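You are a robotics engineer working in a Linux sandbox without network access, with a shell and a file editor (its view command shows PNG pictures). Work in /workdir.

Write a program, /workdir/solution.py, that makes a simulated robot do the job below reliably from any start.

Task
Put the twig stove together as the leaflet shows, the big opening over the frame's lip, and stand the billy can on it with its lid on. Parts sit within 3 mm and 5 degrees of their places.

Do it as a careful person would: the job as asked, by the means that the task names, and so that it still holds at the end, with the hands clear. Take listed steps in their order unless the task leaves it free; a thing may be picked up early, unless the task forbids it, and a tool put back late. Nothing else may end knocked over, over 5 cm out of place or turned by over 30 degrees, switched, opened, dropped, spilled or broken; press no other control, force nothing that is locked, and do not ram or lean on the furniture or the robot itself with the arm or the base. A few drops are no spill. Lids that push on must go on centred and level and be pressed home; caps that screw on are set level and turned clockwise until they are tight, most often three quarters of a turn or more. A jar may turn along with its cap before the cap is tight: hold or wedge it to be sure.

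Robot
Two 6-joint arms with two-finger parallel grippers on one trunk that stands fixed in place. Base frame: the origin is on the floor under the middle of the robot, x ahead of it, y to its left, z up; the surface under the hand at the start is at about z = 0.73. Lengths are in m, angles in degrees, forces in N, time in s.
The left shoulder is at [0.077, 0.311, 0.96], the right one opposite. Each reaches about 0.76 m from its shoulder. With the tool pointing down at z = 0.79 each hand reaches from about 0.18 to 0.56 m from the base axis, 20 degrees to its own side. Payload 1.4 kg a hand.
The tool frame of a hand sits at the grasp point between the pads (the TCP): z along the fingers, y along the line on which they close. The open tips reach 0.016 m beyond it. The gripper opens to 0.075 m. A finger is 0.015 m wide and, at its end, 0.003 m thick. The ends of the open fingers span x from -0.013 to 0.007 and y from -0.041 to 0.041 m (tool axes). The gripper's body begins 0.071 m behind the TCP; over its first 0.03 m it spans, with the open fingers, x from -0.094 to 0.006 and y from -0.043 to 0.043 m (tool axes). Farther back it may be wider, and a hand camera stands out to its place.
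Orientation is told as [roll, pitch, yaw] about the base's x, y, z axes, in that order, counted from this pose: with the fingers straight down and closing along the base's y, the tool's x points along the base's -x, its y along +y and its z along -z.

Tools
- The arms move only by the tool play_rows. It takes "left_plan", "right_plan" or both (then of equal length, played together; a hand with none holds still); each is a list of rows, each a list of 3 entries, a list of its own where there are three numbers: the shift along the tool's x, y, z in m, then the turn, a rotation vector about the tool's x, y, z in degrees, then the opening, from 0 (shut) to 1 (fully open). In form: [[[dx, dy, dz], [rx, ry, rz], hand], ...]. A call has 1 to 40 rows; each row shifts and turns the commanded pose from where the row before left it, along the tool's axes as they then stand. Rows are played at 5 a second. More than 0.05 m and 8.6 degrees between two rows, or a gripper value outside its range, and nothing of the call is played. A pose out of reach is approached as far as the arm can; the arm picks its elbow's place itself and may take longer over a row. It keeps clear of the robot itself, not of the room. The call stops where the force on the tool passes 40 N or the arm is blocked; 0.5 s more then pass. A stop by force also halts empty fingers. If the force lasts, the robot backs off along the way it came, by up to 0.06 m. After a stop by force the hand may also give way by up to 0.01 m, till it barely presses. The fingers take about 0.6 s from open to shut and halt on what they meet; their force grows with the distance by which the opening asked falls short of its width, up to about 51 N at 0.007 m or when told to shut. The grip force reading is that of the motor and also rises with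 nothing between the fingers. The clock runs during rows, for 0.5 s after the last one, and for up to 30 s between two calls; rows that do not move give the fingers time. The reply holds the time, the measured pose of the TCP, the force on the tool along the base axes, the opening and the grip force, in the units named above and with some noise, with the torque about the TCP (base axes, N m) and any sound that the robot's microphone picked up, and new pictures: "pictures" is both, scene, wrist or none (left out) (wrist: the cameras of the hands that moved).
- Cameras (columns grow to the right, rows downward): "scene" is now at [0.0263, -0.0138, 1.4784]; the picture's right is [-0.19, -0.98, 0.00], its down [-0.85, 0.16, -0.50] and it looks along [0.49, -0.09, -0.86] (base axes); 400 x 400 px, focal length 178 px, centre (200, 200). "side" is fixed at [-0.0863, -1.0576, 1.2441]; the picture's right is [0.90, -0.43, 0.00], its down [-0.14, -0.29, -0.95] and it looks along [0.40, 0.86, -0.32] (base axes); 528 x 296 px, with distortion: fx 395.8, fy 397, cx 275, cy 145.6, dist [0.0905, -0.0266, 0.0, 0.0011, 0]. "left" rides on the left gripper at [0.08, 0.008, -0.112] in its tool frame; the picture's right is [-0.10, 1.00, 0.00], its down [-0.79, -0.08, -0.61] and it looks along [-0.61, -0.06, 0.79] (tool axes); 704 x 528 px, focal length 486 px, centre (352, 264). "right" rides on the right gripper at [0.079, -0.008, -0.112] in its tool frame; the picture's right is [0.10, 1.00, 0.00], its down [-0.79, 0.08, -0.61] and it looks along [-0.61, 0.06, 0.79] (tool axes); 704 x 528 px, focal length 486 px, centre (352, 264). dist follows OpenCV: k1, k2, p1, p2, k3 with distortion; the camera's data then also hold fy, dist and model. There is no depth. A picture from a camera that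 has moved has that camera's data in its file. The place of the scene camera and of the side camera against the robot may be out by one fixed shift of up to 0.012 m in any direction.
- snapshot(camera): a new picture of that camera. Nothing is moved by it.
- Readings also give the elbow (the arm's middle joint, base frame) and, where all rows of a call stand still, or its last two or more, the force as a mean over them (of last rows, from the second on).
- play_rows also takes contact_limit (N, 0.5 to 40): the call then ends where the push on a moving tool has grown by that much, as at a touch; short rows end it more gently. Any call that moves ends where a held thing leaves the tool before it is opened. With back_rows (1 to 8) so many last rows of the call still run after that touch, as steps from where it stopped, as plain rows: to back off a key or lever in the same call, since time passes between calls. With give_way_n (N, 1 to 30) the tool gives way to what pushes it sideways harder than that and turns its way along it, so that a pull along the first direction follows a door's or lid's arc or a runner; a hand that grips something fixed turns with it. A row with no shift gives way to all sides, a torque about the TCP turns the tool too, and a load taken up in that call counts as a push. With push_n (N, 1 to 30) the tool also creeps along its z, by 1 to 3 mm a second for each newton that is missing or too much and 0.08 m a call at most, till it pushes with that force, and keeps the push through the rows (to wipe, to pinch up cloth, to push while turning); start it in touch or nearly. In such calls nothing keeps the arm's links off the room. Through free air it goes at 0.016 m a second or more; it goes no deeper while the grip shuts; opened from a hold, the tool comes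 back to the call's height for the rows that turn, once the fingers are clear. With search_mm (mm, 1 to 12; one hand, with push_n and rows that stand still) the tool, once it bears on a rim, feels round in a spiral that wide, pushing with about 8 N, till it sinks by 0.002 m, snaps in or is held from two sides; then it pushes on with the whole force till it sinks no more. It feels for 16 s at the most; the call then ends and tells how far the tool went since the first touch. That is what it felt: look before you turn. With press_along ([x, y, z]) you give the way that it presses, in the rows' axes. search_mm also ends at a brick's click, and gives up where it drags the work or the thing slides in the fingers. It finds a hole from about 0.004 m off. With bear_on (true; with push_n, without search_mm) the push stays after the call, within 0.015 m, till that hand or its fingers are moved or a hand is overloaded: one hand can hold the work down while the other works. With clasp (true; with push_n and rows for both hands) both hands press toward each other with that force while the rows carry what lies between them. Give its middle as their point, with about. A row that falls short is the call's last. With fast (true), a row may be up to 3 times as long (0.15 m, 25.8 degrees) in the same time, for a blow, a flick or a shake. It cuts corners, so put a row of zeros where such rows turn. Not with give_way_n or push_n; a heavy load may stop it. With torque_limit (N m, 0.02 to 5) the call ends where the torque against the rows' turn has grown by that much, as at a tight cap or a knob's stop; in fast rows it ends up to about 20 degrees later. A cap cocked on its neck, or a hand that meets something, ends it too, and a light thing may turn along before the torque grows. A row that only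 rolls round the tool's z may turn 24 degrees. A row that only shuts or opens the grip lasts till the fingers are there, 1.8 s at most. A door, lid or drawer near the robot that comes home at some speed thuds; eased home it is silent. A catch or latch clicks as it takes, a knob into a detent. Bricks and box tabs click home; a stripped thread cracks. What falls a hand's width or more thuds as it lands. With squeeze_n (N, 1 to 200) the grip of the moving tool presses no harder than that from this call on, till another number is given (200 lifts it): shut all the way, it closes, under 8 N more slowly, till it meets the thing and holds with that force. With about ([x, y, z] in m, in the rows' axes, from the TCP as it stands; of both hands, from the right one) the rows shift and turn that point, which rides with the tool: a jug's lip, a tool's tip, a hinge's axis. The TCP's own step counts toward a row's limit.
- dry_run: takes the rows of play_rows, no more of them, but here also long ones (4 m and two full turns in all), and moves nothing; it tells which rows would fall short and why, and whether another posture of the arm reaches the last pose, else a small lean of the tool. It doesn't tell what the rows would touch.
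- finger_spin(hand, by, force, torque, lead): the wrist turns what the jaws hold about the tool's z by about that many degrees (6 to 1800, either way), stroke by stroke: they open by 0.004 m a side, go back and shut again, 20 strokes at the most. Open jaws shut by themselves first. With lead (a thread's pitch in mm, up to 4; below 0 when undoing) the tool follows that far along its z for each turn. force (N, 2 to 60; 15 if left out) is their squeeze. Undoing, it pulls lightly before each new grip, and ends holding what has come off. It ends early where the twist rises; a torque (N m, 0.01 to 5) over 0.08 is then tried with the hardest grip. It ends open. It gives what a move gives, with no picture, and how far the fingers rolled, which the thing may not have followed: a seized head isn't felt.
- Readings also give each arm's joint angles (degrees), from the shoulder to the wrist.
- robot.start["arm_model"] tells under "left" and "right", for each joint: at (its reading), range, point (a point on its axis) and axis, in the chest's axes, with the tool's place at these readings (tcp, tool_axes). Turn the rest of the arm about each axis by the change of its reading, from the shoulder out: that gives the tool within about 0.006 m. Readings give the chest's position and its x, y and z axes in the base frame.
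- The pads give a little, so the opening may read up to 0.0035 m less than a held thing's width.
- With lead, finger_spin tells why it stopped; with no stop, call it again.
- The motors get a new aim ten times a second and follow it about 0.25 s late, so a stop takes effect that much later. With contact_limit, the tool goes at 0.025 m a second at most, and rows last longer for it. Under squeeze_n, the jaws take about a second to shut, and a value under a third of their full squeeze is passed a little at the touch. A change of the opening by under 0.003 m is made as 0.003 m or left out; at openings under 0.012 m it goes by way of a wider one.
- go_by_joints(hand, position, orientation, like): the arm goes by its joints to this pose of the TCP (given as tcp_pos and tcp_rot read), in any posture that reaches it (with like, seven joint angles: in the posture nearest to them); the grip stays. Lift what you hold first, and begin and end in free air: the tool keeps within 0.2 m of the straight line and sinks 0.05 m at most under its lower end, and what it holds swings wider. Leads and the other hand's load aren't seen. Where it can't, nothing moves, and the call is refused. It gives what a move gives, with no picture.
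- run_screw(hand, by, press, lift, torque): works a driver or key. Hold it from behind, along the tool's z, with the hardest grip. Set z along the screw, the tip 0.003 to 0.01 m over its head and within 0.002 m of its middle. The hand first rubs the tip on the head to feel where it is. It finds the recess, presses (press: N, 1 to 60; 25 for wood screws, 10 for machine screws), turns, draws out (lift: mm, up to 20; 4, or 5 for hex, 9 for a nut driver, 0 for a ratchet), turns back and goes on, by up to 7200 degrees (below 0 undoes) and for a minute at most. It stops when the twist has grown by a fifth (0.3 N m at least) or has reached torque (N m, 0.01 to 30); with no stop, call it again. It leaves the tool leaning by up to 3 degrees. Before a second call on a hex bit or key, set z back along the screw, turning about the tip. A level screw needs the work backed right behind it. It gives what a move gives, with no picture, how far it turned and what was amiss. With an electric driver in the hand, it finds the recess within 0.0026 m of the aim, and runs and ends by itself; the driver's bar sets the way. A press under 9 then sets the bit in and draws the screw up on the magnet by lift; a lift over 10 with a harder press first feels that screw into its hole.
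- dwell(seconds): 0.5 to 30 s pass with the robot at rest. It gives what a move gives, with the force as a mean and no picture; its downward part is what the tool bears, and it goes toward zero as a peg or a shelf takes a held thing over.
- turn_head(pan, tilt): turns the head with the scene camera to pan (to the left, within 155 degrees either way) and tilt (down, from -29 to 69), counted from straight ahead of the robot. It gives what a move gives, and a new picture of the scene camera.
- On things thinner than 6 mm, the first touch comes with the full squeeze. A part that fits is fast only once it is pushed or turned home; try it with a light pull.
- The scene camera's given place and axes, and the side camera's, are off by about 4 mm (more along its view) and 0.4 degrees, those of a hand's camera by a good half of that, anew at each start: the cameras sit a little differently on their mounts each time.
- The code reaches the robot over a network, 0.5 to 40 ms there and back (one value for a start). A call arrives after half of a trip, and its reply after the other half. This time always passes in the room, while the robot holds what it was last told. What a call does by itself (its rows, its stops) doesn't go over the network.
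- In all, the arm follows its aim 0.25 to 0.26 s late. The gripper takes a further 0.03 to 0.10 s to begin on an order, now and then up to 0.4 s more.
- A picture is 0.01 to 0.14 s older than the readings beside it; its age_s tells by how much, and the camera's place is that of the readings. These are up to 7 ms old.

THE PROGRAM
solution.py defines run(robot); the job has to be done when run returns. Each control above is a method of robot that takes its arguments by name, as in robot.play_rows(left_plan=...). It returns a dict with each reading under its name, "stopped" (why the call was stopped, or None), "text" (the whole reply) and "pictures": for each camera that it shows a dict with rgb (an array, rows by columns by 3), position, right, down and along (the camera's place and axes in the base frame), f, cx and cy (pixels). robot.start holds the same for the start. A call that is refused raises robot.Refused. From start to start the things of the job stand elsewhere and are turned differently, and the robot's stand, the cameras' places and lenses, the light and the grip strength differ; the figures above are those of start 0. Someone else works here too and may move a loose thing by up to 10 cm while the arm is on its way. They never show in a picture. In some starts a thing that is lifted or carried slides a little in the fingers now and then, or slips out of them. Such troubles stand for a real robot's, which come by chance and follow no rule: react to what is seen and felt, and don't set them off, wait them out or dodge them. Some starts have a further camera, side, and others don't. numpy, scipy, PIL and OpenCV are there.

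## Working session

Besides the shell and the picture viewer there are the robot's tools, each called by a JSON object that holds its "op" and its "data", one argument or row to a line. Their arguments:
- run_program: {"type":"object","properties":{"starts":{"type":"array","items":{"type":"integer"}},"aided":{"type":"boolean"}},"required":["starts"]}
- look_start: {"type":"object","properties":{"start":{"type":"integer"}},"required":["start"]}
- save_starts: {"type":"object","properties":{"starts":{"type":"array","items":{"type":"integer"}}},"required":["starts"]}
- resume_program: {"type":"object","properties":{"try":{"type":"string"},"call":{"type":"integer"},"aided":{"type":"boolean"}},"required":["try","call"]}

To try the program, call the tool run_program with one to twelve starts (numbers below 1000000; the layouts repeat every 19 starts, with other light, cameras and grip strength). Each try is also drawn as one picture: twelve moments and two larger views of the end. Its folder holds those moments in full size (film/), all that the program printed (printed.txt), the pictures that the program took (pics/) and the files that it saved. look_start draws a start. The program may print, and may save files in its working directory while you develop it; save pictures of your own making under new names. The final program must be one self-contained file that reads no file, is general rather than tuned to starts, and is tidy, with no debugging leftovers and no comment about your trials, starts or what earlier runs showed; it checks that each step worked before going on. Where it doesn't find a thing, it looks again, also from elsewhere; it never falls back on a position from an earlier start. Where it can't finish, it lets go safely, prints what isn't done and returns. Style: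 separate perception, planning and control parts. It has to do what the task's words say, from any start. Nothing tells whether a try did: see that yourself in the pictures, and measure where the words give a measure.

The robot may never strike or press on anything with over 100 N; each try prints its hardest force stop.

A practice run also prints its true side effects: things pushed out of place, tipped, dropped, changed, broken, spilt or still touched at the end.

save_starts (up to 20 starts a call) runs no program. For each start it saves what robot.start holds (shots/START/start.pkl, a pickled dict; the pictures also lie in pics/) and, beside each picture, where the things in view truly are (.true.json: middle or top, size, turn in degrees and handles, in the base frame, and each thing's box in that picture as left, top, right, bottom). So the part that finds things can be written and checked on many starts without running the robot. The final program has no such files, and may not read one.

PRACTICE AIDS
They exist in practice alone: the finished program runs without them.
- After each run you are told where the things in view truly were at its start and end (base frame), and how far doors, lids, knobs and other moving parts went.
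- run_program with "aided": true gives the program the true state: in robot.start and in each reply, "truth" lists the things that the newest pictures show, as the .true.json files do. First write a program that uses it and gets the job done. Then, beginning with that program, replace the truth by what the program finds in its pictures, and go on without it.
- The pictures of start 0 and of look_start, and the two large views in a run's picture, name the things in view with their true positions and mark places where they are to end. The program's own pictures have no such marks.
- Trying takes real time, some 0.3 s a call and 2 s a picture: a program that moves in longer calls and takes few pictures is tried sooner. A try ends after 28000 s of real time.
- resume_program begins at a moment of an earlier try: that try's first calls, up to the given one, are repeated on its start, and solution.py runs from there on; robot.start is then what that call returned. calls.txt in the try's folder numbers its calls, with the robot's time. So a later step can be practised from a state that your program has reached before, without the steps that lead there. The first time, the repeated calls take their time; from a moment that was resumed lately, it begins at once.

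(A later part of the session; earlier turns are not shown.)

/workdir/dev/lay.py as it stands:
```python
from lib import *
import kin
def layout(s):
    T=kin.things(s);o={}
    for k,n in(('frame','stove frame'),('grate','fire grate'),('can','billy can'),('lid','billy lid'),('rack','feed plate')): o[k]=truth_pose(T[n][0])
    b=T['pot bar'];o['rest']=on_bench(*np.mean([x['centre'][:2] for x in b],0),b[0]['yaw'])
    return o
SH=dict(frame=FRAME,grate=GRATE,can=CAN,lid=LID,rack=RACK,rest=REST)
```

```bash
cd /workdir; cat src/08_*.py src/09_*.py; cat dev/hook.py
```

```text
# ======================================================================================================
# Control
# ======================================================================================================

BRISK, STEADY, GENTLE = 36 * MM, 22 * MM, 7 * MM         # way per row
ROWS_PER_CALL = 40
MISS_WEIGHTS = np.array([1, 1, 0.35, 0.03, 0.03, 0.05])


def reading(reply, side):
    rotation = Rotation.from_euler('xyz', reply[side + '_tcp_rot'], degrees=True).as_matrix()
    return pose(rotation, reply[side + '_tcp_pos']) @ TOOL_DOWN


def miss(actual, wanted):
    """How far an upright part is off its pose, with most weight on where its foot is sideways."""
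    return np.linalg.norm(motion_between(wanted, actual) * MISS_WEIGHTS)


class Drive:
    """Moves one arm. Its joints stop short of their command by their friction, so it aims that much beyond."""
    FRICTION = np.array([0.2, 0.6, 0.4, 0.3, 0.3, 0.27]) * DEG

    def __init__(self, robot, world, arm):
        self.robot, self.world, self.arm = robot, world, arm
        self.command = forward(arm.side, arm.read).tool
        self.pulling = np.zeros(6)                       # share of each joint's friction taken up, -1 to 1
        self.droop = np.zeros(6)                         # the rest of the lag in free air

    def _play(self, rows, **options):
        for first in range(0, len(rows), ROWS_PER_CALL):
            plan = [[row[:3].tolist(), (row[3:] / DEG).tolist(), float(self.arm.opening)]
                    for row in rows[first:first + ROWS_PER_CALL]]
            reply = self.robot.play_rows(**{self.arm.side + '_plan': plan}, **options)
            for arm in self.world.arms:
                self.world.take_reading(arm, reading(reply, arm.side))
            if reply['stopped']:
                self.command, self.pulling = reading(reply, self.arm.side), np.zeros(6)
                raise Failure(f'the {self.arm.side} arm stopped: {reply["stopped"]}')
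        return reply

    def follow(self, path, pace, touching=False):
        """Goes through these postures (true joint angles) and comes to rest."""
        arm, rows, path = self.arm, [], np.array(path)
        before, commanded, pulling = arm.read, backward(arm.side, self.command)[0], self.pulling
        aims = path - arm.error_at(path)
        for aim, step in zip(aims, np.diff(np.vstack([before, aims]), axis=0)):
            pulling = pulling + (np.sign(step) - pulling) * np.minimum(abs(step) / (0.08 * DEG), 1)
            joints = np.clip(aim + self.droop + self.FRICTION * pulling, JOINT_LOW, JOINT_HIGH)
            target = forward(arm.side, joints).tool
            motion = motion_between(self.command, target)
            count = int(max(np.linalg.norm(motion[:3]) / (1.3 * pace), np.linalg.norm(motion[3:]) / (8 * DEG))) + 1
            for place in line(self.command, target, count):
                rows.append(motion_between(self.command, place))
                self.command = place
        self._play(rows + [np.zeros(6)] * 2)
        if len(path) == 1:
            moved = arm.read - before
            stuck = np.clip(self.pulling + (joints - commanded - moved) / self.FRICTION, -1, 1)
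            pulling = np.where(abs(moved) > 0.1 * DEG, np.sign(moved), stuck)
        self.pulling = pulling
        if not touching:
            self.droop = np.clip(joints - arm.read - self.FRICTION * pulling, -4 * DEG, 4 * DEG)

    def travel(self, corners, pace):
        """Goes along a route, with a short rest at each corner so as not to cut it."""
        path, last = [], self.arm.joints
        for corner in corners:
            path += [*joint_line(self.arm.side, last, corner, pace), corner]
            last = corner
        self.follow(path, pace)

    def glide(self, goal, pace=GENTLE, touching=False):
        """Takes the tool straight to goal."""
        tool = self.arm.tool.pose
        joints, slack = self.arm.solve(line(tool, goal, int(gap(tool, goal) / pace) + 1))
        if slack[-1] < -3:
            raise Failure(f'the {self.arm.side} arm does not reach that far')
        self.follow(joints, pace, touching)

    def settle(self, goal, body, tolerance, tries=5):
        """Brings a body that goes with the tool to goal, going by the readings; tells how far off it stays."""
        for _ in range(tries):
            if miss(body.pose, goal) < tolerance:
                break
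            self.glide(goal @ inverse(body.pose) @ self.arm.tool.pose)
        return miss(body.pose, goal)

    def set_fingers(self, opening):
        """Opens or shuts the fingers and tells their width."""
        self.arm.opening = opening
        return self._play([np.zeros(6)] * 4)[self.arm.side + '_grip_width']

    def picture(self):
        return self.robot.snapshot(camera=self.arm.side)['pictures'][self.arm.side]


# ======================================================================================================
# The job
# ======================================================================================================

PLACE_TOLERANCE, TURN_TOLERANCE = 2.3 * MM, 3.5 * DEG
GRASP_SHIFT, RELEASE_SHIFT = spread(1.5, 2), spread(1.2, 1.2)


class Kit:
    """The things of the job and the leaflet's steps."""

    def __init__(self):
        self.frame = frame = Thing('frame', FRAME, Blob(IRON, 0.012, 0.062))
        self.lid = lid = Thing('lid', LID, Blob(GREEN, 0.008, 0.045))
        self.can = can = Thing('billy can', CAN, Blob(GREEN, 0.012, 0.042))
        self.rack = rack = Thing('plate holder', RACK, Blob(TAN, 0.04, 0.08))
        self.rest = rest = Thing('bar rest', REST, Blob(TAN, 0.016, 0.04))
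        grate = Thing('grate', GRATE, Blob(RUST, 0.017, 0.05))
        sheet = Blob(TAN, 0.002, 0.05)
        feed = Thing('feed plate', FEED_PLATE, sheet, rack, RACK_SLOTS[0])
        vents = [Thing('vent plate', VENT_PLATE, sheet, rack, slot) for slot in RACK_SLOTS[1:]]
        bars = [Thing('pot bar', BAR, Blob(IRON, 0.002, 0.03), rest, slot) for slot in REST_SLOTS]
        self.things = [frame, lid, can, rack, rest, grate, feed, *vents, *bars]
        self.steps = [Step([grate], frame, [GRATE_SEAT], 88 * MM), Step(vents, frame, VENT_SEATS, 88 * MM),
                      Step([feed], frame, [FEED_SEAT], 88 * MM), Step(bars, frame, BAR_SEATS, 14 * MM),
                      Step([can], frame, [CAN_SEAT], 0.0), Step([lid], can, [LID_SEAT], 5 * MM)]


def seat_error(part, base, seat):
    """The small motion from a seat to the part, in the nearest of the part's equal turns."""
    local = inverse(base.pose @ seat) @ part.pose
    period = 360 / part.shape.symmetry if part.shape.symmetry else 1e-6
    return motion_between(np.eye(4), local @ turn('z', -period * round(yaw_of(local) / period)))


def is_seated(part, base, seat):
    error = seat_error(part, base, seat)
    return np.linalg.norm(error[:3]) < PLACE_TOLERANCE and np.linalg.norm(error[3:]) < TURN_TOLERANCE


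class Builder:
    """Builds the stove, looking before and after each move."""

    def __init__(self, robot):
        self.robot, self.kit, self.random = robot, Kit(), np.random.default_rng(0)
        arms = [Arm(side, reading(robot.start, side), robot.start['pictures'][side]) for side in (LEFT, RIGHT)]
        self.world = World(arms, self.kit.things)
        self.drives = {arm: Drive(robot, self.world, arm) for arm in arms}
        self.patch = self.planner = None
        self.homes, self.seats, self.missed = {}, {}, set()

    # ---- getting about ------------------------------------------------------------------------------

    def space(self, arm, opening=None):
        return live_space(self.world, self.patch, arm, opening)

    def travel(self, arm, goal, opening=None):
        """Takes an arm to a posture by a clear route; the other one makes way if it has to."""
        other = self.world.other(arm)
        for make_way in (False, True):
            if make_way:
                self.park(other)
            space = self.space(arm, max(arm.opening, opening or 0))
            if make_way or not self.near_other(arm, goal):
                route = plan_route(space, goal, self.random)
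                if route is not None:
                    arm.opening = arm.opening if opening is None else opening
                    return self.drives[arm].travel(route, STEADY if self.world.held(arm) else BRISK)
        raise Failure(f'there is no clear way for the {arm.side} arm')

    def near_other(self, arm, joints):
        space = self.space(arm)
        space.solids = []
        apart = space.clearance(joints)
        space.other_arm = None
        return (apart < np.minimum(space.clearance(joints), 40 * MM)).any()

    def park(self, arm):
        if abs(arm.joints - PARKED[arm.side]).max() > 6 * DEG:
            route = plan_route(self.space(arm), PARKED[arm.side], self.random)
            if route is None:
                raise Failure(f'there is no clear way back for the {arm.side} arm')
            self.drives[arm].travel(route, STEADY if self.world.held(arm) else BRISK)

    def hover(self, arm, tool, heights, opening=None):
        """Takes the tool to the first of these heights over a pose, with room for going to the others."""
        joints = arm.solve(np.array([raised(tool, height) for height in heights]))[0]
        if self.near_other(arm, joints):
            self.park(self.world.other(arm))
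        self.travel(arm, joints[0], opening)

    # ---- looking ------------------------------------------------------------------------------------

    def sighting(self, arm):
        return Sighting(self.world, arm, self.drives[arm].picture())

    def look(self, arms, focus):
        """Takes in a picture from each of these hands; tells for the things in view if they are there."""
        found = {}
        for arm in arms:
            for thing, there in self.sighting(arm).check(focus).items():
                found[thing] = found.get(thing) or there
        self.missed = {thing for thing in self.missed if not found.get(thing)}
        self.missed |= {thing for thing, there in found.items() if thing.on_bench and not there}
        return found

    def expect(self, arms, focus):
        """Looks, and fails if one of the things in focus is not about where it should be."""
        found = self.look(arms, focus)
        for thing in focus:
            if not found.get(thing, found.get(thing.root, True)):
                raise Failure(f'the {thing.name} is not where it was')
        return found

    def overview(self):
        for arm in self.world.arms:
            self.park(arm)
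        return self.robot.turn_head(pan=0, tilt=58)['pictures']['scene']

    def guess(self, thing, picture, taken):
        tints = [member.blob.tint for member in self.world.family(thing)]
        self.world.put(thing, None, on_bench(*likely_places(picture, thing.blob, tints, taken, 1)[0], 0), UNKNOWN_PLACE)

    def view_whole(self, thing, eyes):
        """Takes the free hand that can best see a thing, from somewhere new, to its view."""
        views = [(*ViewPlanner(self.world, self.space(arm, 1.0), self.random).whole(thing, eyes), arm)
                 for arm in self.world.arms if not self.world.held(arm)]
        _, joints, arm = max(views, key=lambda view: view[0])
        if joints is None:
            raise Failure(f'no hand can look at the {thing.name}')
        self.travel(arm, joints, 1.0)
        eyes.append(arm.camera.pose[:3, 3])
        return arm

    def confirm(self, thing):
        """Whether the hand cameras find a lost thing near its guessed place, and which way it is turned."""
        eyes, placed, agreeing = [], False, 0
        for attempt in range(7):
            sighting = self.sighting(self.view_whole(thing, eyes))
            placed = sighting.follow(self.world.family(thing)) if placed else sighting.search(thing)
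            if not placed and attempt > 0:
                return False
            angle = sighting.mark_turn(thing) if placed and thing.shape.mark else None
            if angle is not None:
                agreeing = agreeing + 1 if abs(angle) < 6 else 1
                self.world.put(thing, None, thing.pose @ turn('z', angle), spread((2, 2, 0.5), (0.15, 0.15, 2)))
            if placed and (agreeing > 1 or not thing.shape.mark):
                thing.lost = False
                sighting.check(self.world.family(thing))
                return True
        return False

    def find(self, thing, guessed=False):
        """Finds a thing on the bench: the head camera tells where to look, the hand cameras make sure."""
        failed = []
        for attempt in range(6):
            if attempt or not guessed:
                picture = self.overview()
                others = [(other.pose[:2, 3], 1.2 * other.blob.radius) for other in self.world.things
                          if other.on_bench and other is not thing and other not in self.missed]
                self.guess(thing, picture, others + failed[1:])
            thing.lost, place = True, thing.pose[:2, 3]
            if self.confirm(thing):
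                self.missed.discard(thing)
                return
            failed.append((place, 30 * MM))
        raise Failure(f'the {thing.name} is nowhere to be seen')

    def survey(self):
        """Finds the whole kit and marks off its patch of the bench."""
        for arm in self.world.arms:
            self.drives[arm].travel([PARKED[arm.side]], BRISK)
        picture, taken = self.overview(), []
        loose = [thing for thing in self.world.things if thing.on_bench]
        for thing in loose:
            self.guess(thing, picture, taken)
            taken.append((thing.pose[:2, 3], 1.5 * thing.blob.radius))
        circle = np.column_stack([np.cos(np.arange(16) * np.pi / 8), np.sin(np.arange(16) * np.pi / 8)])
        self.patch = Patch([place + 0.8 * radius * circle for place, radius in taken])
        for thing in loose:
            self.find(thing, guessed=True)
        self.homes = {thing: thing.pose for thing in loose}
        first = {}
        for thing, (place, _) in zip(loose, taken):
            moved = place - thing.pose[:2, 3]
            outline = np.vstack([apply(member.pose, member.shape.skeleton) for member in self.world.family(thing)])
            first[thing] = outline + np.r_[moved, 0] * (np.linalg.norm(moved) > 45 * MM)
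        bare_to = free_to_the_left(picture, np.vstack(list(first.values())))
        self.patch = Patch([outline[:, :2] for outline in first.values()], bare_to)
        self.planner = BenchPlanner(self.world, self.patch)

    # ---- handling -----------------------------------------------------------------------------------

    def grasp(self, arm, part, grip):
        """Shuts the fingers on a part, having looked at it from just above."""
        drive, options = self.drives[arm], GRIPS[part.shape]
        self.hover(arm, part.pose @ grip, [options.rise, 0], options.opening)
        for _ in range(4):
            drive.settle(raised(part.pose @ grip, options.rise), arm.tool, 1.5 * MM)
            self.expect([arm], [part])
            if miss(arm.tool.pose, raised(part.pose @ grip, options.rise)) < 3 * MM:
                break
        drive.glide(part.pose @ grip, touching=True)
        if gap(arm.tool.pose, part.pose @ grip) > 8 * MM or drive.settle(part.pose @ grip, arm.tool, 0.7 * MM, 3) > 3 * MM:
            drive.glide(raised(arm.tool.pose, options.rise), touching=True)
            raise Failure(f'the fingers did not get round the {part.name}')
        drive.set_fingers(0.0)

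    def let_go(self, arm, part, grip):
        options = GRIPS[part.shape]
        self.drives[arm].set_fingers(options.opening)
        self.drives[arm].glide(raised(arm.tool.pose, options.rise))

    def pick(self, arm, part, grip):
        """Takes up a part and makes sure that it came along."""
        lift, below = lift_out(part, self.world.scene()), part.root
        self.grasp(arm, part, grip)
        self.world.attach(part, arm.tool, GRASP_SHIFT)
        if below is not part:
            self.world.loosen(below, on_bench_spread(1, 0.7))
        self.drives[arm].glide(raised(arm.tool.pose, lift))
        self.expect([arm], [part])

    def watch(self, helper, part, base, eyes=()):
        """Takes the free hand to where it sees a part and its base well."""
        joints = ViewPlanner(self.world, self.space(helper, 1.0), self.random).fitting(part, base, eyes)[1]
        if joints is not None:
            self.travel(helper, joints, 1.0)

    def align(self, arm, part, base, seat, height, tolerance):
        """Brings a held part to a height over its seat, as both hand cameras see it."""
        for _ in range(4):
            self.drives[arm].settle(raised(base.pose @ seat, height), part, 0.6 * tolerance)
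            self.world.loosen(part, spread(0.15, 0.15))
            self.expect(self.world.arms, [base, part])
            if miss(part.pose, raised(base.pose @ seat, height)) < tolerance:
                break

    def lower(self, arm, part, base, seat, height):
        """Lowers a held part to a height over its seat; tells whether it got there."""
        goal = raised(base.pose @ seat, height)
        self.drives[arm].glide(goal @ inverse(part.local), touching=True)
        self.world.loosen(part, spread(0.3, 0.3))
        self.world.loosen(base.root, on_bench_spread(0.3, 0.2))
        self.expect(self.world.arms, [base, part])
        return seat_error(part, base, seat)[2] - max(height, 0)

    def place(self, arm, part, step, seat):
        """Puts a held part in its seat and lets go."""
        base, depth, drive = step.base, step.depth, self.drives[arm]
        self.hover(arm, base.pose @ seat @ inverse(part.local), [depth + HOVER, 0])
        self.watch(self.world.other(arm), part, base)
        self.align(arm, part, base, seat, depth + HOVER, 1.5 * MM)
        for attempt in range(5):
            self.align(arm, part, base, seat, depth + 4 * MM, 0.7 * MM)
            if self.lower(arm, part, base, seat, max(depth - 14 * MM, -2 * MM)) < min(7 * MM, max(depth / 2, 1.5 * MM)):
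                break
        else:
            raise Failure(f'the {part.name} does not go in')
        if depth > 20 * MM:
            self.lower(arm, part, base, seat, 5 * MM)
            drive.settle(raised(base.pose @ seat, 3 * MM), part, 0.6 * MM, 2)
            for press in (3 * MM, 12 * MM, 25 * MM):
                if self.lower(arm, part, base, seat, -press) < 1 * MM:
                    break
        self.world.attach(part, base, RELEASE_SHIFT)
        self.let_go(arm, part, None)
        self.expect(self.world.arms, [base, part])

    def shift_thing(self, stroke):
        """Slides or carries a thing to another place on the bench and sees where it came to stand."""
        arm, thing, drive = stroke.arm, stroke.thing, self.drives[stroke.arm]
        end = stroke.goal @ inverse(thing.pose) @ stroke.handle.pose @ stroke.grip
        if self.near_other(arm, arm.solve(end[None])[0]):
            self.park(self.world.other(arm))
        self.grasp(arm, stroke.handle, stroke.grip)
        self.world.attach(thing, arm.tool, GRASP_SHIFT)
        in_hand = inverse(thing.local)
        if stroke.lift:
            drive.settle(raised(thing.pose, stroke.lift), thing, 5 * MM, 3)
        path = raised(line(thing.pose, raised(stroke.goal, stroke.lift), int(gap(thing.pose, stroke.goal) / GENTLE) + 1), 0)
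        drive.follow(arm.solve(path @ in_hand)[0], GENTLE, touching=True)
        for _ in range(3):
            if miss(thing.pose, stroke.goal) > 2 * MM:
                drive.glide(stroke.goal @ in_hand)
        place = thing.pose
        self.world.put(thing, None, on_bench(*place[:2, 3], yaw_of(place)), spread((4, 4, 0.5), (0.15, 0.15, 4)))
        drive.droop = np.clip(drive.droop, -0.3 * DEG, 0.3 * DEG)
        drive.glide(arm.tool.pose, touching=True)
        self.let_go(arm, stroke.handle, stroke.grip)
        self.expect([self.view_whole(thing, [])], self.world.family(thing))

    # ---- the steps ----------------------------------------------------------------------------------

    def open_steps(self):
        """What is left of each step."""
        steps = [step._replace(parts=[part for part in step.parts if part not in self.seats],
                               seats=[seat for seat in step.seats
                                      if not any(seat is self.seats.get(part) for part in step.parts)])
                 for step in self.kit.steps]
        return [step for step in steps if step.parts]

    def needed_stroke(self, steps):
        """The shift of a thing on the bench that the arms need to reach what is left, if they need one."""
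        planner, kit, scene = self.planner, self.kit, self.world.scene()
        untouched = not self.seats and not any(self.world.held(arm) for arm in self.world.arms)
        now = planner.rehearse(steps if untouched else steps[:1], scene)
        if now >= (GOOD if untouched else USABLE):
            return None

        def pickable(imagined):
            return min((max(planner.picks(arm, plate, imagined)[1].max(initial=0) for arm in self.world.arms)
                        for plate in self.world.family(kit.rack)[1:]), default=AMPLE)

        if pickable(scene) < GOOD + 3:
            stroke = planner.holder_stroke(kit.rack, self.homes[kit.rack], pickable, scene)
            if stroke:
                return stroke
        merit, stroke = planner.site_stroke(kit.frame, steps, scene)
        return stroke if merit > now + 1.5 else None

    def advance(self):
        """Does the next thing that the job needs."""
        while self.missed:
            self.find(next(iter(self.missed)))
        steps = self.open_steps()
        stroke = self.needed_stroke(steps)
        if stroke:
            return self.shift_thing(stroke)
        step, scene = steps[0], self.world.scene()
        moves = self.planner.moves(step, scene)
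        move = max(moves, key=lambda m: (m.part not in scene, (step.base.pose @ m.seat)[:2, 3] @ (1, 1)))
        if move.merit < GOOD and move.part is self.kit.can and move.part in scene:
            stroke = self.planner.turning_stroke(step, scene)
            if stroke:
                return self.shift_thing(stroke)
        if move.merit < 0:
            raise Failure(f'no arm can take the {move.part.name} to its place')
        if move.part in scene:
            self.pick(move.arm, move.part, move.grip)
            return None
        self.place(move.arm, move.part, step, move.seat)
        seat = min(step.seats, key=lambda seat: np.linalg.norm(seat[:3, 3] - move.seat[:3, 3]))
        if not is_seated(move.part, step.base, seat):
            raise Failure(f'the {move.part.name} is not seated')
        self.seats[move.part] = seat

    def build(self):
        self.survey()
        failures = 0
        for _ in range(60):
            if not self.open_steps() or failures > 5:
                break
            try:
                self.advance()
            except Failure as failure:
                failures += 1
                print(f'Trying again: {failure}.')
        for arm in self.world.arms:
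            self.park(arm)


def run(robot):
    Builder(robot).build()


# ---- development hook (not part of the final program) ----
import pickle, time, traceback
np.set_printoptions(suppress=True, precision=1, linewidth=200)
LOG = []; T0 = time.time(); DEPTH = [0]; TRUTH = [None]; MOVES = []; NPIC = [0]
def say(*a): print('%4.0f' % (time.time() - T0), ' ' * DEPTH[0], *a, flush=True)
def show(x):
    if isinstance(x, Thing): return x.name
    if isinstance(x, Arm): return x.side
    if isinstance(x, Stroke): return f'{x.thing.name} by {x.arm.side}/{x.handle.name} m{x.merit:.0f} d{(x.goal - x.thing.pose)[:2, 3] / MM} r{yaw_of(inverse(x.thing.pose) @ x.goal):.0f} lift {x.lift}'
    if isinstance(x, float): return '%.1f' % (x * 1000)
    if isinstance(x, np.ndarray) and x.shape == (4, 4): return 'tilt%.0f' % (180 - tilt_of(x)) if x[2, 2] < 0 else 'at%s' % (x[:3, 3] / MM).round()
    return ''
def traced(cls, name, after=None):
    f = getattr(cls, name)
    def g(self, *a, **k):
        say(name, *[show(x) for x in a]); DEPTH[0] += 1
        try:
            r = f(self, *a, **k)
            if after: after(self, r, *a)
            return r
        finally: DEPTH[0] -= 1
    setattr(cls, name, g)
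def err(self, r, arm, part, base, seat, *a):
    e = seat_error(part, base, seat); say('= err', e[:3] / MM, e[3:] / DEG)
for n in ('find', 'pick', 'shift_thing', 'grasp'): traced(Builder, n)
traced(Builder, 'place', lambda s, r, arm, part, step, seat: err(s, r, arm, part, step.base, seat))
for n in ('align', 'lower'): traced(Builder, n, err)
_si = Sighting.__init__
def si(self, world, arm, picture):
    _si(self, world, arm, picture); NPIC[0] += 1
    self.rec = dict(n=NPIC[0], side=arm.side, pic={**picture, 'rgb': cv2.imencode('.jpg', picture['rgb'], [1, 93])[1]}, opening=arm.opening, mount=arm.mount, fits=[], truth=TRUTH[0], t=time.time() - T0); LOG.append(self.rec); keep(self)
def keep(self):
    w = self.world
    self.rec.update(cam=self.arm.camera.pose, poses=[(t.name, t.pose, t.root.lost) for t in w.things], joints=[a.joints for a in w.arms], errors=[a.errors for a in w.arms], tools=[a.tool.pose for a in w.arms])
Sighting.__init__ = si
_m = Photo.match; LAST = []
def m(self, members, guesses, cov, blocked):
    r = _m(self, members, guesses, cov, blocked); LAST.append(r); return r
Photo.match = m
def spied(name):
    f = getattr(Sighting, name)
    def g(self, x):
        LAST.clear(); t = x[0] if isinstance(x, list) else x; was = self._in_camera(t); r = f(self, x); keep(self)
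        if LAST:
            d = motion_between(was, self._in_camera(t))
            self.rec['fits'].append(f"{t.name.split()[-1]}{'*' if isinstance(x, list) and len(x) > 1 else ''}:" + '/'.join('%.2f' % hit_share(q) for q in LAST) + f"n{LAST[0].count if LAST[0] else 0}" + (f' d{np.linalg.norm(d[:3]) / MM:.1f},{np.linalg.norm(d[3:]) / DEG:.1f}' if r is True else f' {r}'))
            if name != 'follow': say('#%d' % self.rec['n'], self.arm.side[0], name, self.rec['fits'][-1])
        return r
    setattr(Sighting, name, g)
for n in ('follow', 'search', 'mark_turn'): spied(n)
_c = Sighting.check
def c(self, focus):
    r = _c(self, focus); say('#%d' % self.rec['n'], self.arm.side[0], ' | '.join(self.rec['fits'])); return r
Sighting.check = c
_s = Drive.settle
def s(self, goal, body, tol, tries=5):
    n = len(MOVES); r = _s(self, goal, body, tol, tries)
    if len(MOVES) > n: say('settle', len(MOVES) - n, 'moves -> %.1f' % (r / MM))
    return r
Drive.settle = s
_f = Drive.follow
def f(self, path, pace, touching=False):
    b = dict(side=self.arm.side, q0=self.arm.read, c0=backward(self.arm.side, self.command)[0], aim=path[-1] - self.arm.error_at(path[-1]), n=len(path), touching=touching, p0=self.pulling, d0=self.droop, held=bool(self.world.held(self.arm)))
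    _f(self, path, pace, touching); MOVES.append(dict(b, q1=self.arm.read, c1=backward(self.arm.side, self.command)[0], pic=NPIC[0], reply=REPLY[0]))
Drive.follow = f
REPLY = [None]
class Spy:
    def __init__(self, robot): self.r = robot; self.start = robot.start; self.Refused = robot.Refused
    def __getattr__(self, n):
        def g(**k):
            r = getattr(self.r, n)(**k)
            if r.get('truth'): TRUTH[0] = r['truth']
            if n == 'play_rows': REPLY[0] = {a: b for a, b in r.items() if a not in ('pictures', 'truth', 'text')}
            if n == 'turn_head': LOG.append(dict(head=r['pictures']['scene']))
            if r.get('stopped') or 'sound' in r.get('text', '') or 'heard' in r.get('text', ''): say('!!', r.get('stopped'), [l for l in r['text'].split('\n') if 'sound' in l or 'heard' in l])
            return r
        return g
_run = run
def run(robot):
    try: _run(Spy(robot))
    except Exception: say(traceback.format_exc())
    finally: say('end'); pickle.dump((LOG, MOVES), open('log.pkl', 'wb'))
```

```bash
cd /workdir; ls dev; cat dev/lib.py dev/mont.py dev/fake.py dev/w6.py; cat runs/011_start8/printed.txt | cut -c1-260 | head -150
```

```text
base0.py
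e1.py
e2.py
e3.py
e4.py
e5.py
e6.py
e7.py
fake.py
hook.py
kin.py
kin0.py
kin_inc.py
lay.py
lib.py
look_inc.py
mods.py
mont.py
pt.py
t1.py
t2.py
t3.py
t4.py
t5.py
t6.py
t7.py
t8.py
u0.py
u1.py
u2.py
u3.py
u4.py
u5.py
u6.py
u7.py
vis0.py
w1.py
w2.py
w3.py
w4.py
w5.py
w6.py
w7.py
w8.py
import glob,sys,time,pickle
sys.path.insert(0,'/workdir/dev')
import mont
for _f in sorted(glob.glob('/workdir/src/0*.py')): exec(compile(open(_f).read(),_f,'exec'))
np.set_printoptions(suppress=True,precision=3,linewidth=170)
def rd(r,h): return pose(Rotation.from_euler('xyz',r[h+'_tcp_rot'],degrees=True).as_matrix(),r[h+'_tcp_pos'])@TOOL_DOWN
def overlay(pic,free,items,s=2,blocked=lambda p:np.zeros(len(p),bool)):
    im=cv2.resize(mont.bright(pic['rgb']),None,fx=s,fy=s,interpolation=cv2.INTER_CUBIC)
    for place,members in items:
        e=visible_edges(pic,free,place,members,blocked)
        for u,k in zip(e.pixels,e.normals):
            t=np.array([-k[1],k[0]]);a=((u+t+.5)*s-.5)*16;b=((u-t+.5)*s-.5)*16
            cv2.line(im,tuple(map(int,a)),tuple(map(int,b)),(255,0,0),1,cv2.LINE_AA,4)
    return im
OFF={'stove frame':(0,-.018),'billy can':(.0205,0),'feed plate':(0,-.0769)}
def truth_pose(t): 
    return on_bench(*t['centre'][:2],t['yaw'])@shift(*(-np.array(OFF.get(t['name'],(0,0)))))
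I4=np.eye(4)
GROUP={'stove frame':[(FRAME,I4)],'fire grate':[(GRATE,I4)],'billy can':[(CAN,I4)],'billy lid':[(LID,I4)],
 'plate holder':[(RACK,I4)]+[(VENT_PLATE if k else FEED_PLATE,RACK_SLOTS[k]) for k in range(4)],'bar rest':[(REST,I4)]+[(BAR,s) for s in REST_SLOTS]}
import pickle,sys,cv2,numpy as np
def load(run): return pickle.load(open(f'/workdir/runs/{run}/log.pkl','rb'))
def grid(ims,n):
    h=max(i.shape[0] for i in ims);w=max(i.shape[1] for i in ims)
    ims=[cv2.copyMakeBorder(i,0,h-i.shape[0],0,w-i.shape[1],0) for i in ims]
    while len(ims)%n: ims.append(np.zeros_like(ims[0]))
    return np.vstack([np.hstack(ims[i:i+n]) for i in range(0,len(ims),n)])
def bright(im,g=0.65): return (255*(im/255.)**g).astype(np.uint8)
def pics(L,key=''):
    out=[]
    for tag,r in L:
        if tag.startswith(key):
            for c,p in r['pictures'].items(): out.append((tag,c,p,r))
    return out
def save(im,f='a'): cv2.imwrite(f'/workdir/v/{f}.png',np.ascontiguousarray(im[...,::-1]))
from lay import *
def fake(s,o=None):
    o=o or layout(s)
    rack=Thing('rack',RACK,None);rest=Thing('rest',REST,None)
    T=[Thing('frame',FRAME,None),Thing('grate',GRATE,None),Thing('can',CAN,None),Thing('lid',LID,None),rack,rest]
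    for t in T: t.local=o[t.name];t.lost=False
    T+=[Thing('plate%d'%k,VENT_PLATE if k else FEED_PLATE,None,rack,RACK_SLOTS[k]) for k in range(4)]+[Thing('bar%d'%k,BAR,None,rest,REST_SLOTS[k]) for k in range(2)]
    st=pickle.load(open('/workdir/shots/0/start.pkl','rb'))
    arms=[Arm(h,rd(st,h),st['pictures'][h]) for h in(LEFT,RIGHT)];W=World(arms,T);N={t.name:t for t in T}
    for a in arms: W.take_reading(a,forward(a.side,PARKED[a.side]).tool)
    f=N['frame']
    steps=[Step([N['grate']],f,[GRATE_SEAT],.088),Step([N['plate%d'%k] for k in(1,2,3)],f,VENT_SEATS,.088),Step([N['plate0']],f,[FEED_SEAT],.088),
      Step([N['bar0'],N['bar1']],f,BAR_SEATS,.014),Step([N['can']],f,[CAN_SEAT],0),Step([N['lid']],N['can'],[LID_SEAT],.005)]
    P=BenchPlanner(W,Patch([apply(t.pose,t.shape.skeleton)[:,:2] for t in T[:6]],min(t['centre'][1] for t in kin.things(s)['flower head'])-.04))
    return W,P,N,steps
def tilt(g): return np.degrees(np.arccos(-g[2,2])) if g is not None else -1
from fake import *
for s in map(int,sys.argv[1:]):
    W,P,N,steps=fake(s);f=N['frame'];t0=time.time();rack=N['rack']
    def worth(sc): return min(max([0,*P.picks(W.arms[0],p,sc)[1]]) for p in W.family(rack)[3:])
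    o=f'{s} pick {worth(W.scene()):.0f} '
    if worth(W.scene())<12:
        k=P.holder_stroke(rack,rack.pose,worth,W.scene())
        if k: o+='rack %s %.0f by %s %s m%.0f'%((k.goal-rack.pose)[:2,3]/MM,yaw_of(inverse(rack.pose)@k.goal),k.arm.side,k.handle.name,k.merit);rack.local=k.goal;o+=f' -> {worth(W.scene()):.0f}'
    t1=time.time();now=P.rehearse(steps,W.scene());o+=' now %.0f'%now
    m,k=P.site_stroke(f,steps,W.scene());t2=time.time()
    if k:
        p=k.goal;o+=' site %.0f: %.3f %.3f d %.0f rot %.0f lift %.2f %s m%.0f/%.0f'%(m,p[0,3],p[1,3],np.linalg.norm((p-f.pose)[:2,3])*1000,yaw_of(inverse(f.pose)@p),k.lift,k.arm.side,k.merit,tilt(k.grip))
        sc=P.imagined(f,p,W.scene());o+='\n     '
        for st in steps:
            for m in P.moves(st,sc): sc[m.part]=sc[st.base]@m.seat;o+=f' {m.part.name[0]}{m.arm.side[0].upper()}{m.merit:.0f}/{tilt(m.grip):.0f}'
    print(o,' %.0fs %.0fs'%(t1-t0,t2-t1),flush=True)
   5  find frame
  13   #1 r search frame:0.81n888 d35.3,86.3
  14   #1 r mark_turn frame:0.83n88 -0.46748364176114915
  21   #2 r mark_turn frame:0.59n93 0.5483983288043818
  21   #2 r frame:0.80n907 d9.4,1.7 | frame:0.59n93 0.5483983288043818 | frame:0.80n907 d0.2,0.6
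  21  find lid
  26   #3 r search lid:0.88n167 d8.5,0.3
  26   #3 r lid:0.88n167 d8.5,0.3 | lid:0.90n167 d0.4,0.1
  26  find billy can
  31   #4 r search can:0.86n343 d11.3,80.4
  31   #4 r mark_turn can:0.72n41 0.07060065149977897
  36   #5 r mark_turn can:0.74n37 0.024867802413240474
  37   #5 r can:0.89n310 d2.3,0.5 | can:0.74n37 0.024867802413240474 | can:0.88n310 d0.3,0.0 | frame:0.82n250 d2.4,0.2 | lid:0.98n49 d2.4,0.5
  37  find plate holder
  48   #6 l search holder:0.94n550 d17.5,97.9
  49   #6 l holder:0.94n550 d17.5,97.9 | holder*:0.95n551 d0.2,0.2 | frame:0.83n251 d20.0,2.1 | holder:1.00n141 d0.2,0.1 | plate:0.93n94 d0.5,0.2 | plate:0.96n124 d0.3,0.2 | plate:0.93n95 d0.3,0.1 | plate:0.93n97 d0.2,0.1
  49  find bar rest
  56   #7 l search rest:0.96n351 d2.5,75.5
  56   #7 l rest:0.96n351 d2.5,75.5 | rest*:0.95n356 d0.2,0.2 | frame:0.89n426 d3.9,0.4 | can:0.82n25 d12.4,1.0 | holder*:0.74n31 d0.2,0.0 | rest:0.98n126 d0.2,0.1 | bar:0.95n112 d0.9,2.0 | bar:0.97n121 d0.3,0.4
  56  find grate
  62   #8 r search grate:0.80n904 d13.1,159.6
  62   #8 r grate:0.80n904 d13.1,159.6 | grate:0.79n904 d0.3,0.1 | frame:0.80n268 d9.9,0.4 | can:0.85n298 d2.8,0.2 | rest*:0.91n118 d0.2,0.1
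  63  pick left grate tilt10
  63   grasp left grate tilt10
  71    #9 l grate:0.95n699 d14.0,0.9 | lid:0.78n33 d6.1,0.5 | can:0.88n47 d3.5,0.4
  73    settle 2 moves -> 0.6
  74    #10 l grate:0.96n749 d0.6,0.1 | lid:0.87n53 d1.3,0.1 | can:0.87n68 d1.9,0.3
  78    settle 3 moves -> 1.2
  84   #11 l grate:0.96n690 d2.2,0.4 | lid:0.69n96 d2.8,0.2 | can:0.91n35 d0.8,0.1
  84  place left grate  at[ 0.  0. 12.]
 112   align left grate frame at[ 0.  0. 12.] 100.0 1.5
 131    settle 5 moves -> 4.1
 132    #12 l frame:0.87n137 d3.6,0.6 | grate:0.95n690 d0.1,0.1 | holder*:0.91n83 d0.3,0.1
 135    #13 r frame:0.90n551 d5.1,0.3 | grate:0.90n547 d0.4,0.1 | holder*:0.85n494 d0.2,0.0
 142    settle 5 moves -> 1.6
 144    #14 l frame:0.91n148 d0.3,0.1 | grate:0.95n690 d0.0,0.0 | holder*:0.77n69 d0.2,0.0
 147    #15 r frame:0.89n547 d0.1,0.1 | grate:0.90n564 d0.1,0.0 | holder*:0.86n495 d0.1,0.0
 153    settle 5 moves -> 2.4
 155    #16 l frame:0.95n142 d0.9,0.1 | grate:0.96n690 d0.0,0.0 | holder*:0.97n72 d0.1,0.0
 158    #17 r frame:0.91n555 d0.2,0.0 | grate:0.88n559 d0.2,0.0 | holder*:0.85n497 d0.1,0.0
 164    settle 4 moves -> 0.9
 165    #18 l frame:0.95n155 d1.6,0.2 | grate:0.95n690 d0.0,0.0 | holder*:0.82n68 d0.0,0.0
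 168    #19 r frame:0.90n546 d0.1,0.0 | grate:0.90n566 d0.0,0.1 | holder*:0.83n496 d0.1,0.0
 168    = err [  1.2  -1.  101.6] [-0.2 -0.3 -0.2]
 168   align left grate frame at[ 0.  0. 12.] 92.0 0.7
 175    settle 5 moves -> 1.2
 177    #20 l frame:0.95n132 d0.7,0.1 | grate:0.95n690 d0.0,0.0 | holder*:0.80n65 d0.0,0.0
 179    #21 r frame:0.91n505 d0.4,0.0 | grate:0.93n596 d0.2,0.0 | holder*:0.86n491 d0.1,0.0
 187    settle 5 moves -> 3.7
 189    #22 l frame:0.89n120 d0.4,0.0 | grate:0.94n690 d0.0,0.0 | holder*:0.83n72 d0.0,0.0
 191    #23 r frame:0.90n507 d0.2,0.0 | grate:0.93n590 d0.2,0.1 | holder*:0.87n494 d0.0,0.0
 200    settle 5 moves -> 4.2
 201    #24 l frame:0.90n133 d1.1,0.1 | grate:0.95n690 d0.0,0.0 | holder*:0.84n74 d0.1,0.0
 203    #25 r frame:0.90n500 d0.0,0.0 | grate:0.94n590 d0.3,0.0 | holder*:0.87n492 d0.0,0.0
 211    settle 5 moves -> 6.2
 213    #26 l frame:0.94n142 d0.6,0.1 | grate:0.96n690 d0.1,0.0 | holder*:0.87n54 d0.1,0.0
 215    #27 r frame:0.89n528 d0.1,0.0 | grate:0.91n600 d0.0,0.0 | holder*:0.86n501 d0.0,0.0
 215    = err [ 2.2  5.7 97.1] [ 1.2 -0.4 -0.1]
 215   lower left grate frame at[ 0.  0. 12.] 74.0
 219    #28 l frame:0.90n183 d1.5,0.2 | grate:0.95n687 d0.1,0.1 | holder*:0.85n59 d0.0,0.0
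 222    #29 r frame:0.89n456 d0.2,0.0 | grate:0.93n638 d0.3,0.1 | holder*:0.87n484 d0.0,0.0
 222    = err [-1.4 -2.1 71.3] [-0.4  0.2  0. ]
 222   lower left grate frame at[ 0.  0. 12.] 5.0
 228    #30 l frame:0.78n466 d1.4,0.1 | grate:0.94n678 d0.1,0.1
 231    #31 r frame:0.89n421 d0.4,0.1 | grate:0.86n573 d0.7,0.1 | holder*:0.85n468 d0.0,0.0
 231    = err [-1.  -2.1  4.9] [-0.2  0.  -0. ]
 234   settle 2 moves -> 1.9
 234   lower left grate frame at[ 0.  0. 12.] -3.0
 237    #32 l frame:0.75n467 d1.4,0.1 | grate:0.95n680 d0.2,0.3
 240    #33 r frame:0.90n400 d0.6,0.1 | grate:0.87n574 d0.6,0.1 | holder*:0.85n451 d0.0,0.0
 240    = err [-0.5 -0.3  0.5] [ 0.  0. -0.]
 244   #34 l frame*:0.90n1035 d0.6,0.1 | frame:0.82n332 d0.4,0.0 | grate:0.95n709 d0.4,0.2
 247   #35 r frame*:0.84n1033 d0.1,0.0 | holder*:0.87n503 d0.0,0.0 | frame:0.84n451 d0.3,0.0 | grate:0.88n585 d0.5,0.1
 247   = err [-0.6 -0.2  0.4] [ 0.1  0.1 -0. ]
 247  pick left vent plate tilt50
 247   grasp left vent plate tilt50
 255    settle 5 moves -> 1.3
 257    #36 l holder*:0.82n289 d3.7,0.6 | plate:0.85n75 d1.2,0.5
 258    settle 1 moves -> 1.1
 259    #37 l holder*:0.83n295 d0.7,0.1 | plate:0.72n82 d1.4,1.9
 263    settle 3 moves -> 3.6
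Trying again: the fingers did not get round the vent plate.
 265  pick left vent plate tilt50
 265   grasp left vent plate tilt50
 267    settle 1 moves -> 0.9
 268    #38 l holder*:0.82n293 d1.1,0.2 | plate:0.71n106 d4.6,2.9
 272    settle 5 moves -> 2.5
 274    #39 l holder*:0.74n277 d0.5,0.1 | plate:0.69n99 d2.5,2.4
 276    settle 3 moves -> 1.3
 277    #40 l holder*:0.66n243 d0.9,0.1 | plate:0.74n100 d3.1,1.8
 280    settle 3 moves -> 1.2
 281    #41 l holder*:0.64n237 d0.2,0.0 | plate:0.66n76 d2.2,1.3
 285    settle 3 moves -> 1.0
 293   #42 l plate:0.66n52 d15.4,3.7 | holder*:0.56/0.72n173 d11.1,6.6
 293  place left vent plate  at[ 0. 52. 12.]
 319   align left vent plate frame at[ 0. 52. 12.] 100.0 1.5
 322    settle 2 moves -> 0.8
 324    #43 l frame*:0.97n19 d3.7,0.3 | plate:0.96n54 d1.2,0.4 | lid:0.79n168 d1.6,0.1 | can:0.77n339 d1.6,0.2
 327    #44 r frame*:0.83n1303 d4.0,0.3 | plate:0.39/0.62n151 False | holder*:0.91n105 d4.9,0.3 | frame:0.86n740 d2.2,0.6
 335    settle 5 moves -> 1.7
 337    #45 l frame*:0.97n37 d2.1,0.2 | plate:0.97n52 d0.4,0.2 | lid:0.84n169 d0.8,0.1 | can:0.79n339 d0.5,0.1 | frame:0.97n38 d1.7,0.2
 341    #46 r frame*:0.83n1304 d0.3,0.0 | plate:0.35/0.60n152 False | holder*:0.93n106 d0.9,0.1 | frame:0.87n743 d0.4,0.1
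 351    settle 5 moves -> 4.2
 353    #47 l frame*:1.00n39 d0.9,0.1 | plate:0.93n52 d0.4,0.1 | lid:0.86n169 d0.4,0.1 | can:0.77n339 d0.9,0.2 | frame:1.00n39 d0.6,0.0
 355    #48 r frame*:0.82n1297 d0.1,0.0 | plate:0.33/0.61n154 False | holder*:0.93n106 d0.4,0.0 | frame:0.85n736 d0.2,0.0
 366    settle 5 moves -> 2.0
 367    #49 l frame*:0.97n30 d0.5,0.1 | plate:0.90n54 d0.2,0.2 | lid:0.82n169 d0.7,0.1 | can:0.73n339 d0.7,0.2 | frame:0.97n30 d0.4,0.0
 370    #50 r frame*:0.82n1303 d0.2,0.0 | plate:0.36/0.39n153 False | holder*:0.95n106 d0.3,0.0 | frame:0.86n743 d0.2,0.0
 370    = err [-0.6  2.  98.9] [-0.  -0.2 -0.3]
 370   align left vent plate frame at[ 0. 52. 12.] 92.0 0.7
 379    settle 5 moves -> 1.7
 381    #51 l frame*:0.98n41 d1.5,0.2 | plate:0.98n52 d0.3,0.1 | lid:0.84n169 d1.5,0.1 | can:0.83n340 d0.5,0.1 | frame:0.98n41 d1.2,0.2
 383    #52 r frame*:0.84n1296 d0.1,0.0 | plate:0.33/0.35n151 False | holder*:0.94n107 d0.3,0.0 | frame:0.87n738 d0.1,0.0
 393    settle 5 moves -> 3.3
 395    #53 l frame*:0.98n43 d0.7,0.1 | plate:0.96n52 d0.2,0.2 | lid:0.78n169 d0.5,0.0 | can:0.83n339 d0.5,0.1 | frame:0.98n43 d0.4,0.1
 398    #54 r frame*:0.83n1300 d0.3,0.0 | plate:0.38/0.36n153 False | holder*:0.92n108 d0.2,0.0 | frame:0.88n744 d0.2,0.0
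 408    settle 5 moves -> 2.4
 409    #55 l frame*:0.98n45 d0.2,0.0 | plate:0.95n52 d0.2,0.2 | lid:0.86n169 d0.1,0.0 | can:0.74n339 d0.6,0.2 | frame:0.98n45 d0.2,0.0
 412    #56 r frame*:0.83n1294 d0.1,0.0 | plate:0.36/0.37n152 False | holder*:0.92n108 d0.2,0.0 | frame:0.87n738 d0.1,0.0
 423    settle 5 moves -> 3.5
 424    #57 l frame*:0.94n50 d1.1,0.2 | plate:0.95n53 d0.5,0.4 | lid:0.83n169 d1.1,0.1 | can:0.80n339 d0.8,0.2 | frame:0.94n51 d0.4,0.1
 426    #58 r frame*:0.83n1297 d0.1,0.0 | plate:0.34/0.39n152 False | holder*:0.93n108 d0.2,0.0 | frame:0.87n741 d0.1,0.0
 426    = err [-0.5 -1.4 90.3] [ 0.  -0.   0.3]
 426   lower left vent plate frame at[ 0. 52. 12.] 74.0
 432    #59 l frame*:1.00n50 d0.4,0.0 | plate:0.98n53 d0.2,0.3 | lid:0.88n169 d1.5,0.1 | can:0.80n339 d0.3,0.1 | frame:1.00n50 d0.6,0.0
 435    #60 r frame*:0.83n1298 d0.2,0.0 | plate:0.40/0.41n150 False | holder*:0.92n108 d0.2,0.0 | frame:0.86n740 d0.2,0.1
 435    = err [-6.8 -4.3 87.6] [-1.3  2.  -0.5]
 435   align left vent plate frame at[ 0. 52. 12.] 92.0 0.7
 447    settle 5 moves -> 2.6
 449    #61 l frame*:0.87n51 d0.3,0.0 | plate:0.96n53 d0.5,0.5 | lid:0.83n169 d1.4,0.2 | can:0.81n339 d0.6,0.1 | frame:0.91n53 d0.2,0.0
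 451    #62 r frame*:0.83n1299 d0.1,0.0 | plate:0.37/0.39n151 False | holder*:0.91n108 d0.2,0.0 | frame:0.86n739 d0.1,0.0
 461    settle 5 moves -> 3.7
 462    #63 l plate:0.98n53 d0.2,0.2 | lid:0.87n169 d1.4,0.1 | can:0.80n329 d0.2,0.1
 465    #64 r frame*:0.83n1305 d0.1,0.0 | plate:0.33/0.36n153 False | holder*:0.92n108 d0.1,0.0 | frame:0.88n744 d0.1,0.0
 475    settle 5 moves -> 2.1
 476    #65 l frame*:0.91n40 d0.2,0.0 | plate:0.97n53 d0.0,0.0 | lid:0.87n169 d0.3,0.0 | can:0.79n339 d0.3,0.0 | frame:0.89n39 d0.8,0.2
 479    #66 r frame*:0.83n1305 d0.1,0.0 | plate:0.33/0.37n154 False | holder*:0.92n107 d0.2,0.0 | frame:0.88n742 d0.0,0.0
 490    settle 5 moves -> 2.2
 491    #67 l frame*:1.00n47 d1.1,0.2 | plate:0.99n53 d0.2,0.3 | lid:0.85n169 d0.5,0.0 | can:0.81n339 d0.4,0.1 | frame:1.00n47 d0.2,0.0
 494    #68 r frame*:0.82n1304 d0.1,0.0 | plate:0.38/0.43n154 False | holder*:0.93n106 d0.2,0.0 | frame:0.86n738 d0.1,0.0
 494    = err [-0.6 -0.1 88.5] [0.1 0.  0.1]
 494   lower left vent plate frame at[ 0. 52. 12.] 74.0
 498    #69 l frame*:0.97n52 d1.3,0.2 | plate:1.00n48 d0.2,0.1 | lid:0.91n169 d1.2,0.1 | can:0.79n339 d0.2,0.0 | frame:0.97n52 d3.0,0.1
 502    #70 r frame*:0.83n1307 d1.0,0.1 | plate:0.40/0.38n155 False | holder*:0.94n108 d0.5,0.1 | frame:0.87n740 d1.6,0.1
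 502    = err [-2.4 -3.6 87.6] [-1.6  1.2 -0.2]
 502   align left vent plate frame at[ 0. 52. 12.] 92.0 0.7
 512    settle 5 moves -> 3.9
 513    #71 l frame*:0.93n40 d1.8,0.2 | plate:0.97n53 d0.2,0.1 | lid:0.86n169 d0.3,0.0 | can:0.82n339 d0.6,0.0 | frame:0.97n39 d1.0,0.1
 515    #72 r frame*:0.83n1303 d0.0,0.0 | plate:0.38/0.41n154 False | holder*:0.92n107 d0.4,0.0 | frame:0.87n738 d0.2,0.0
 525    settle 5 moves -> 4.6
```

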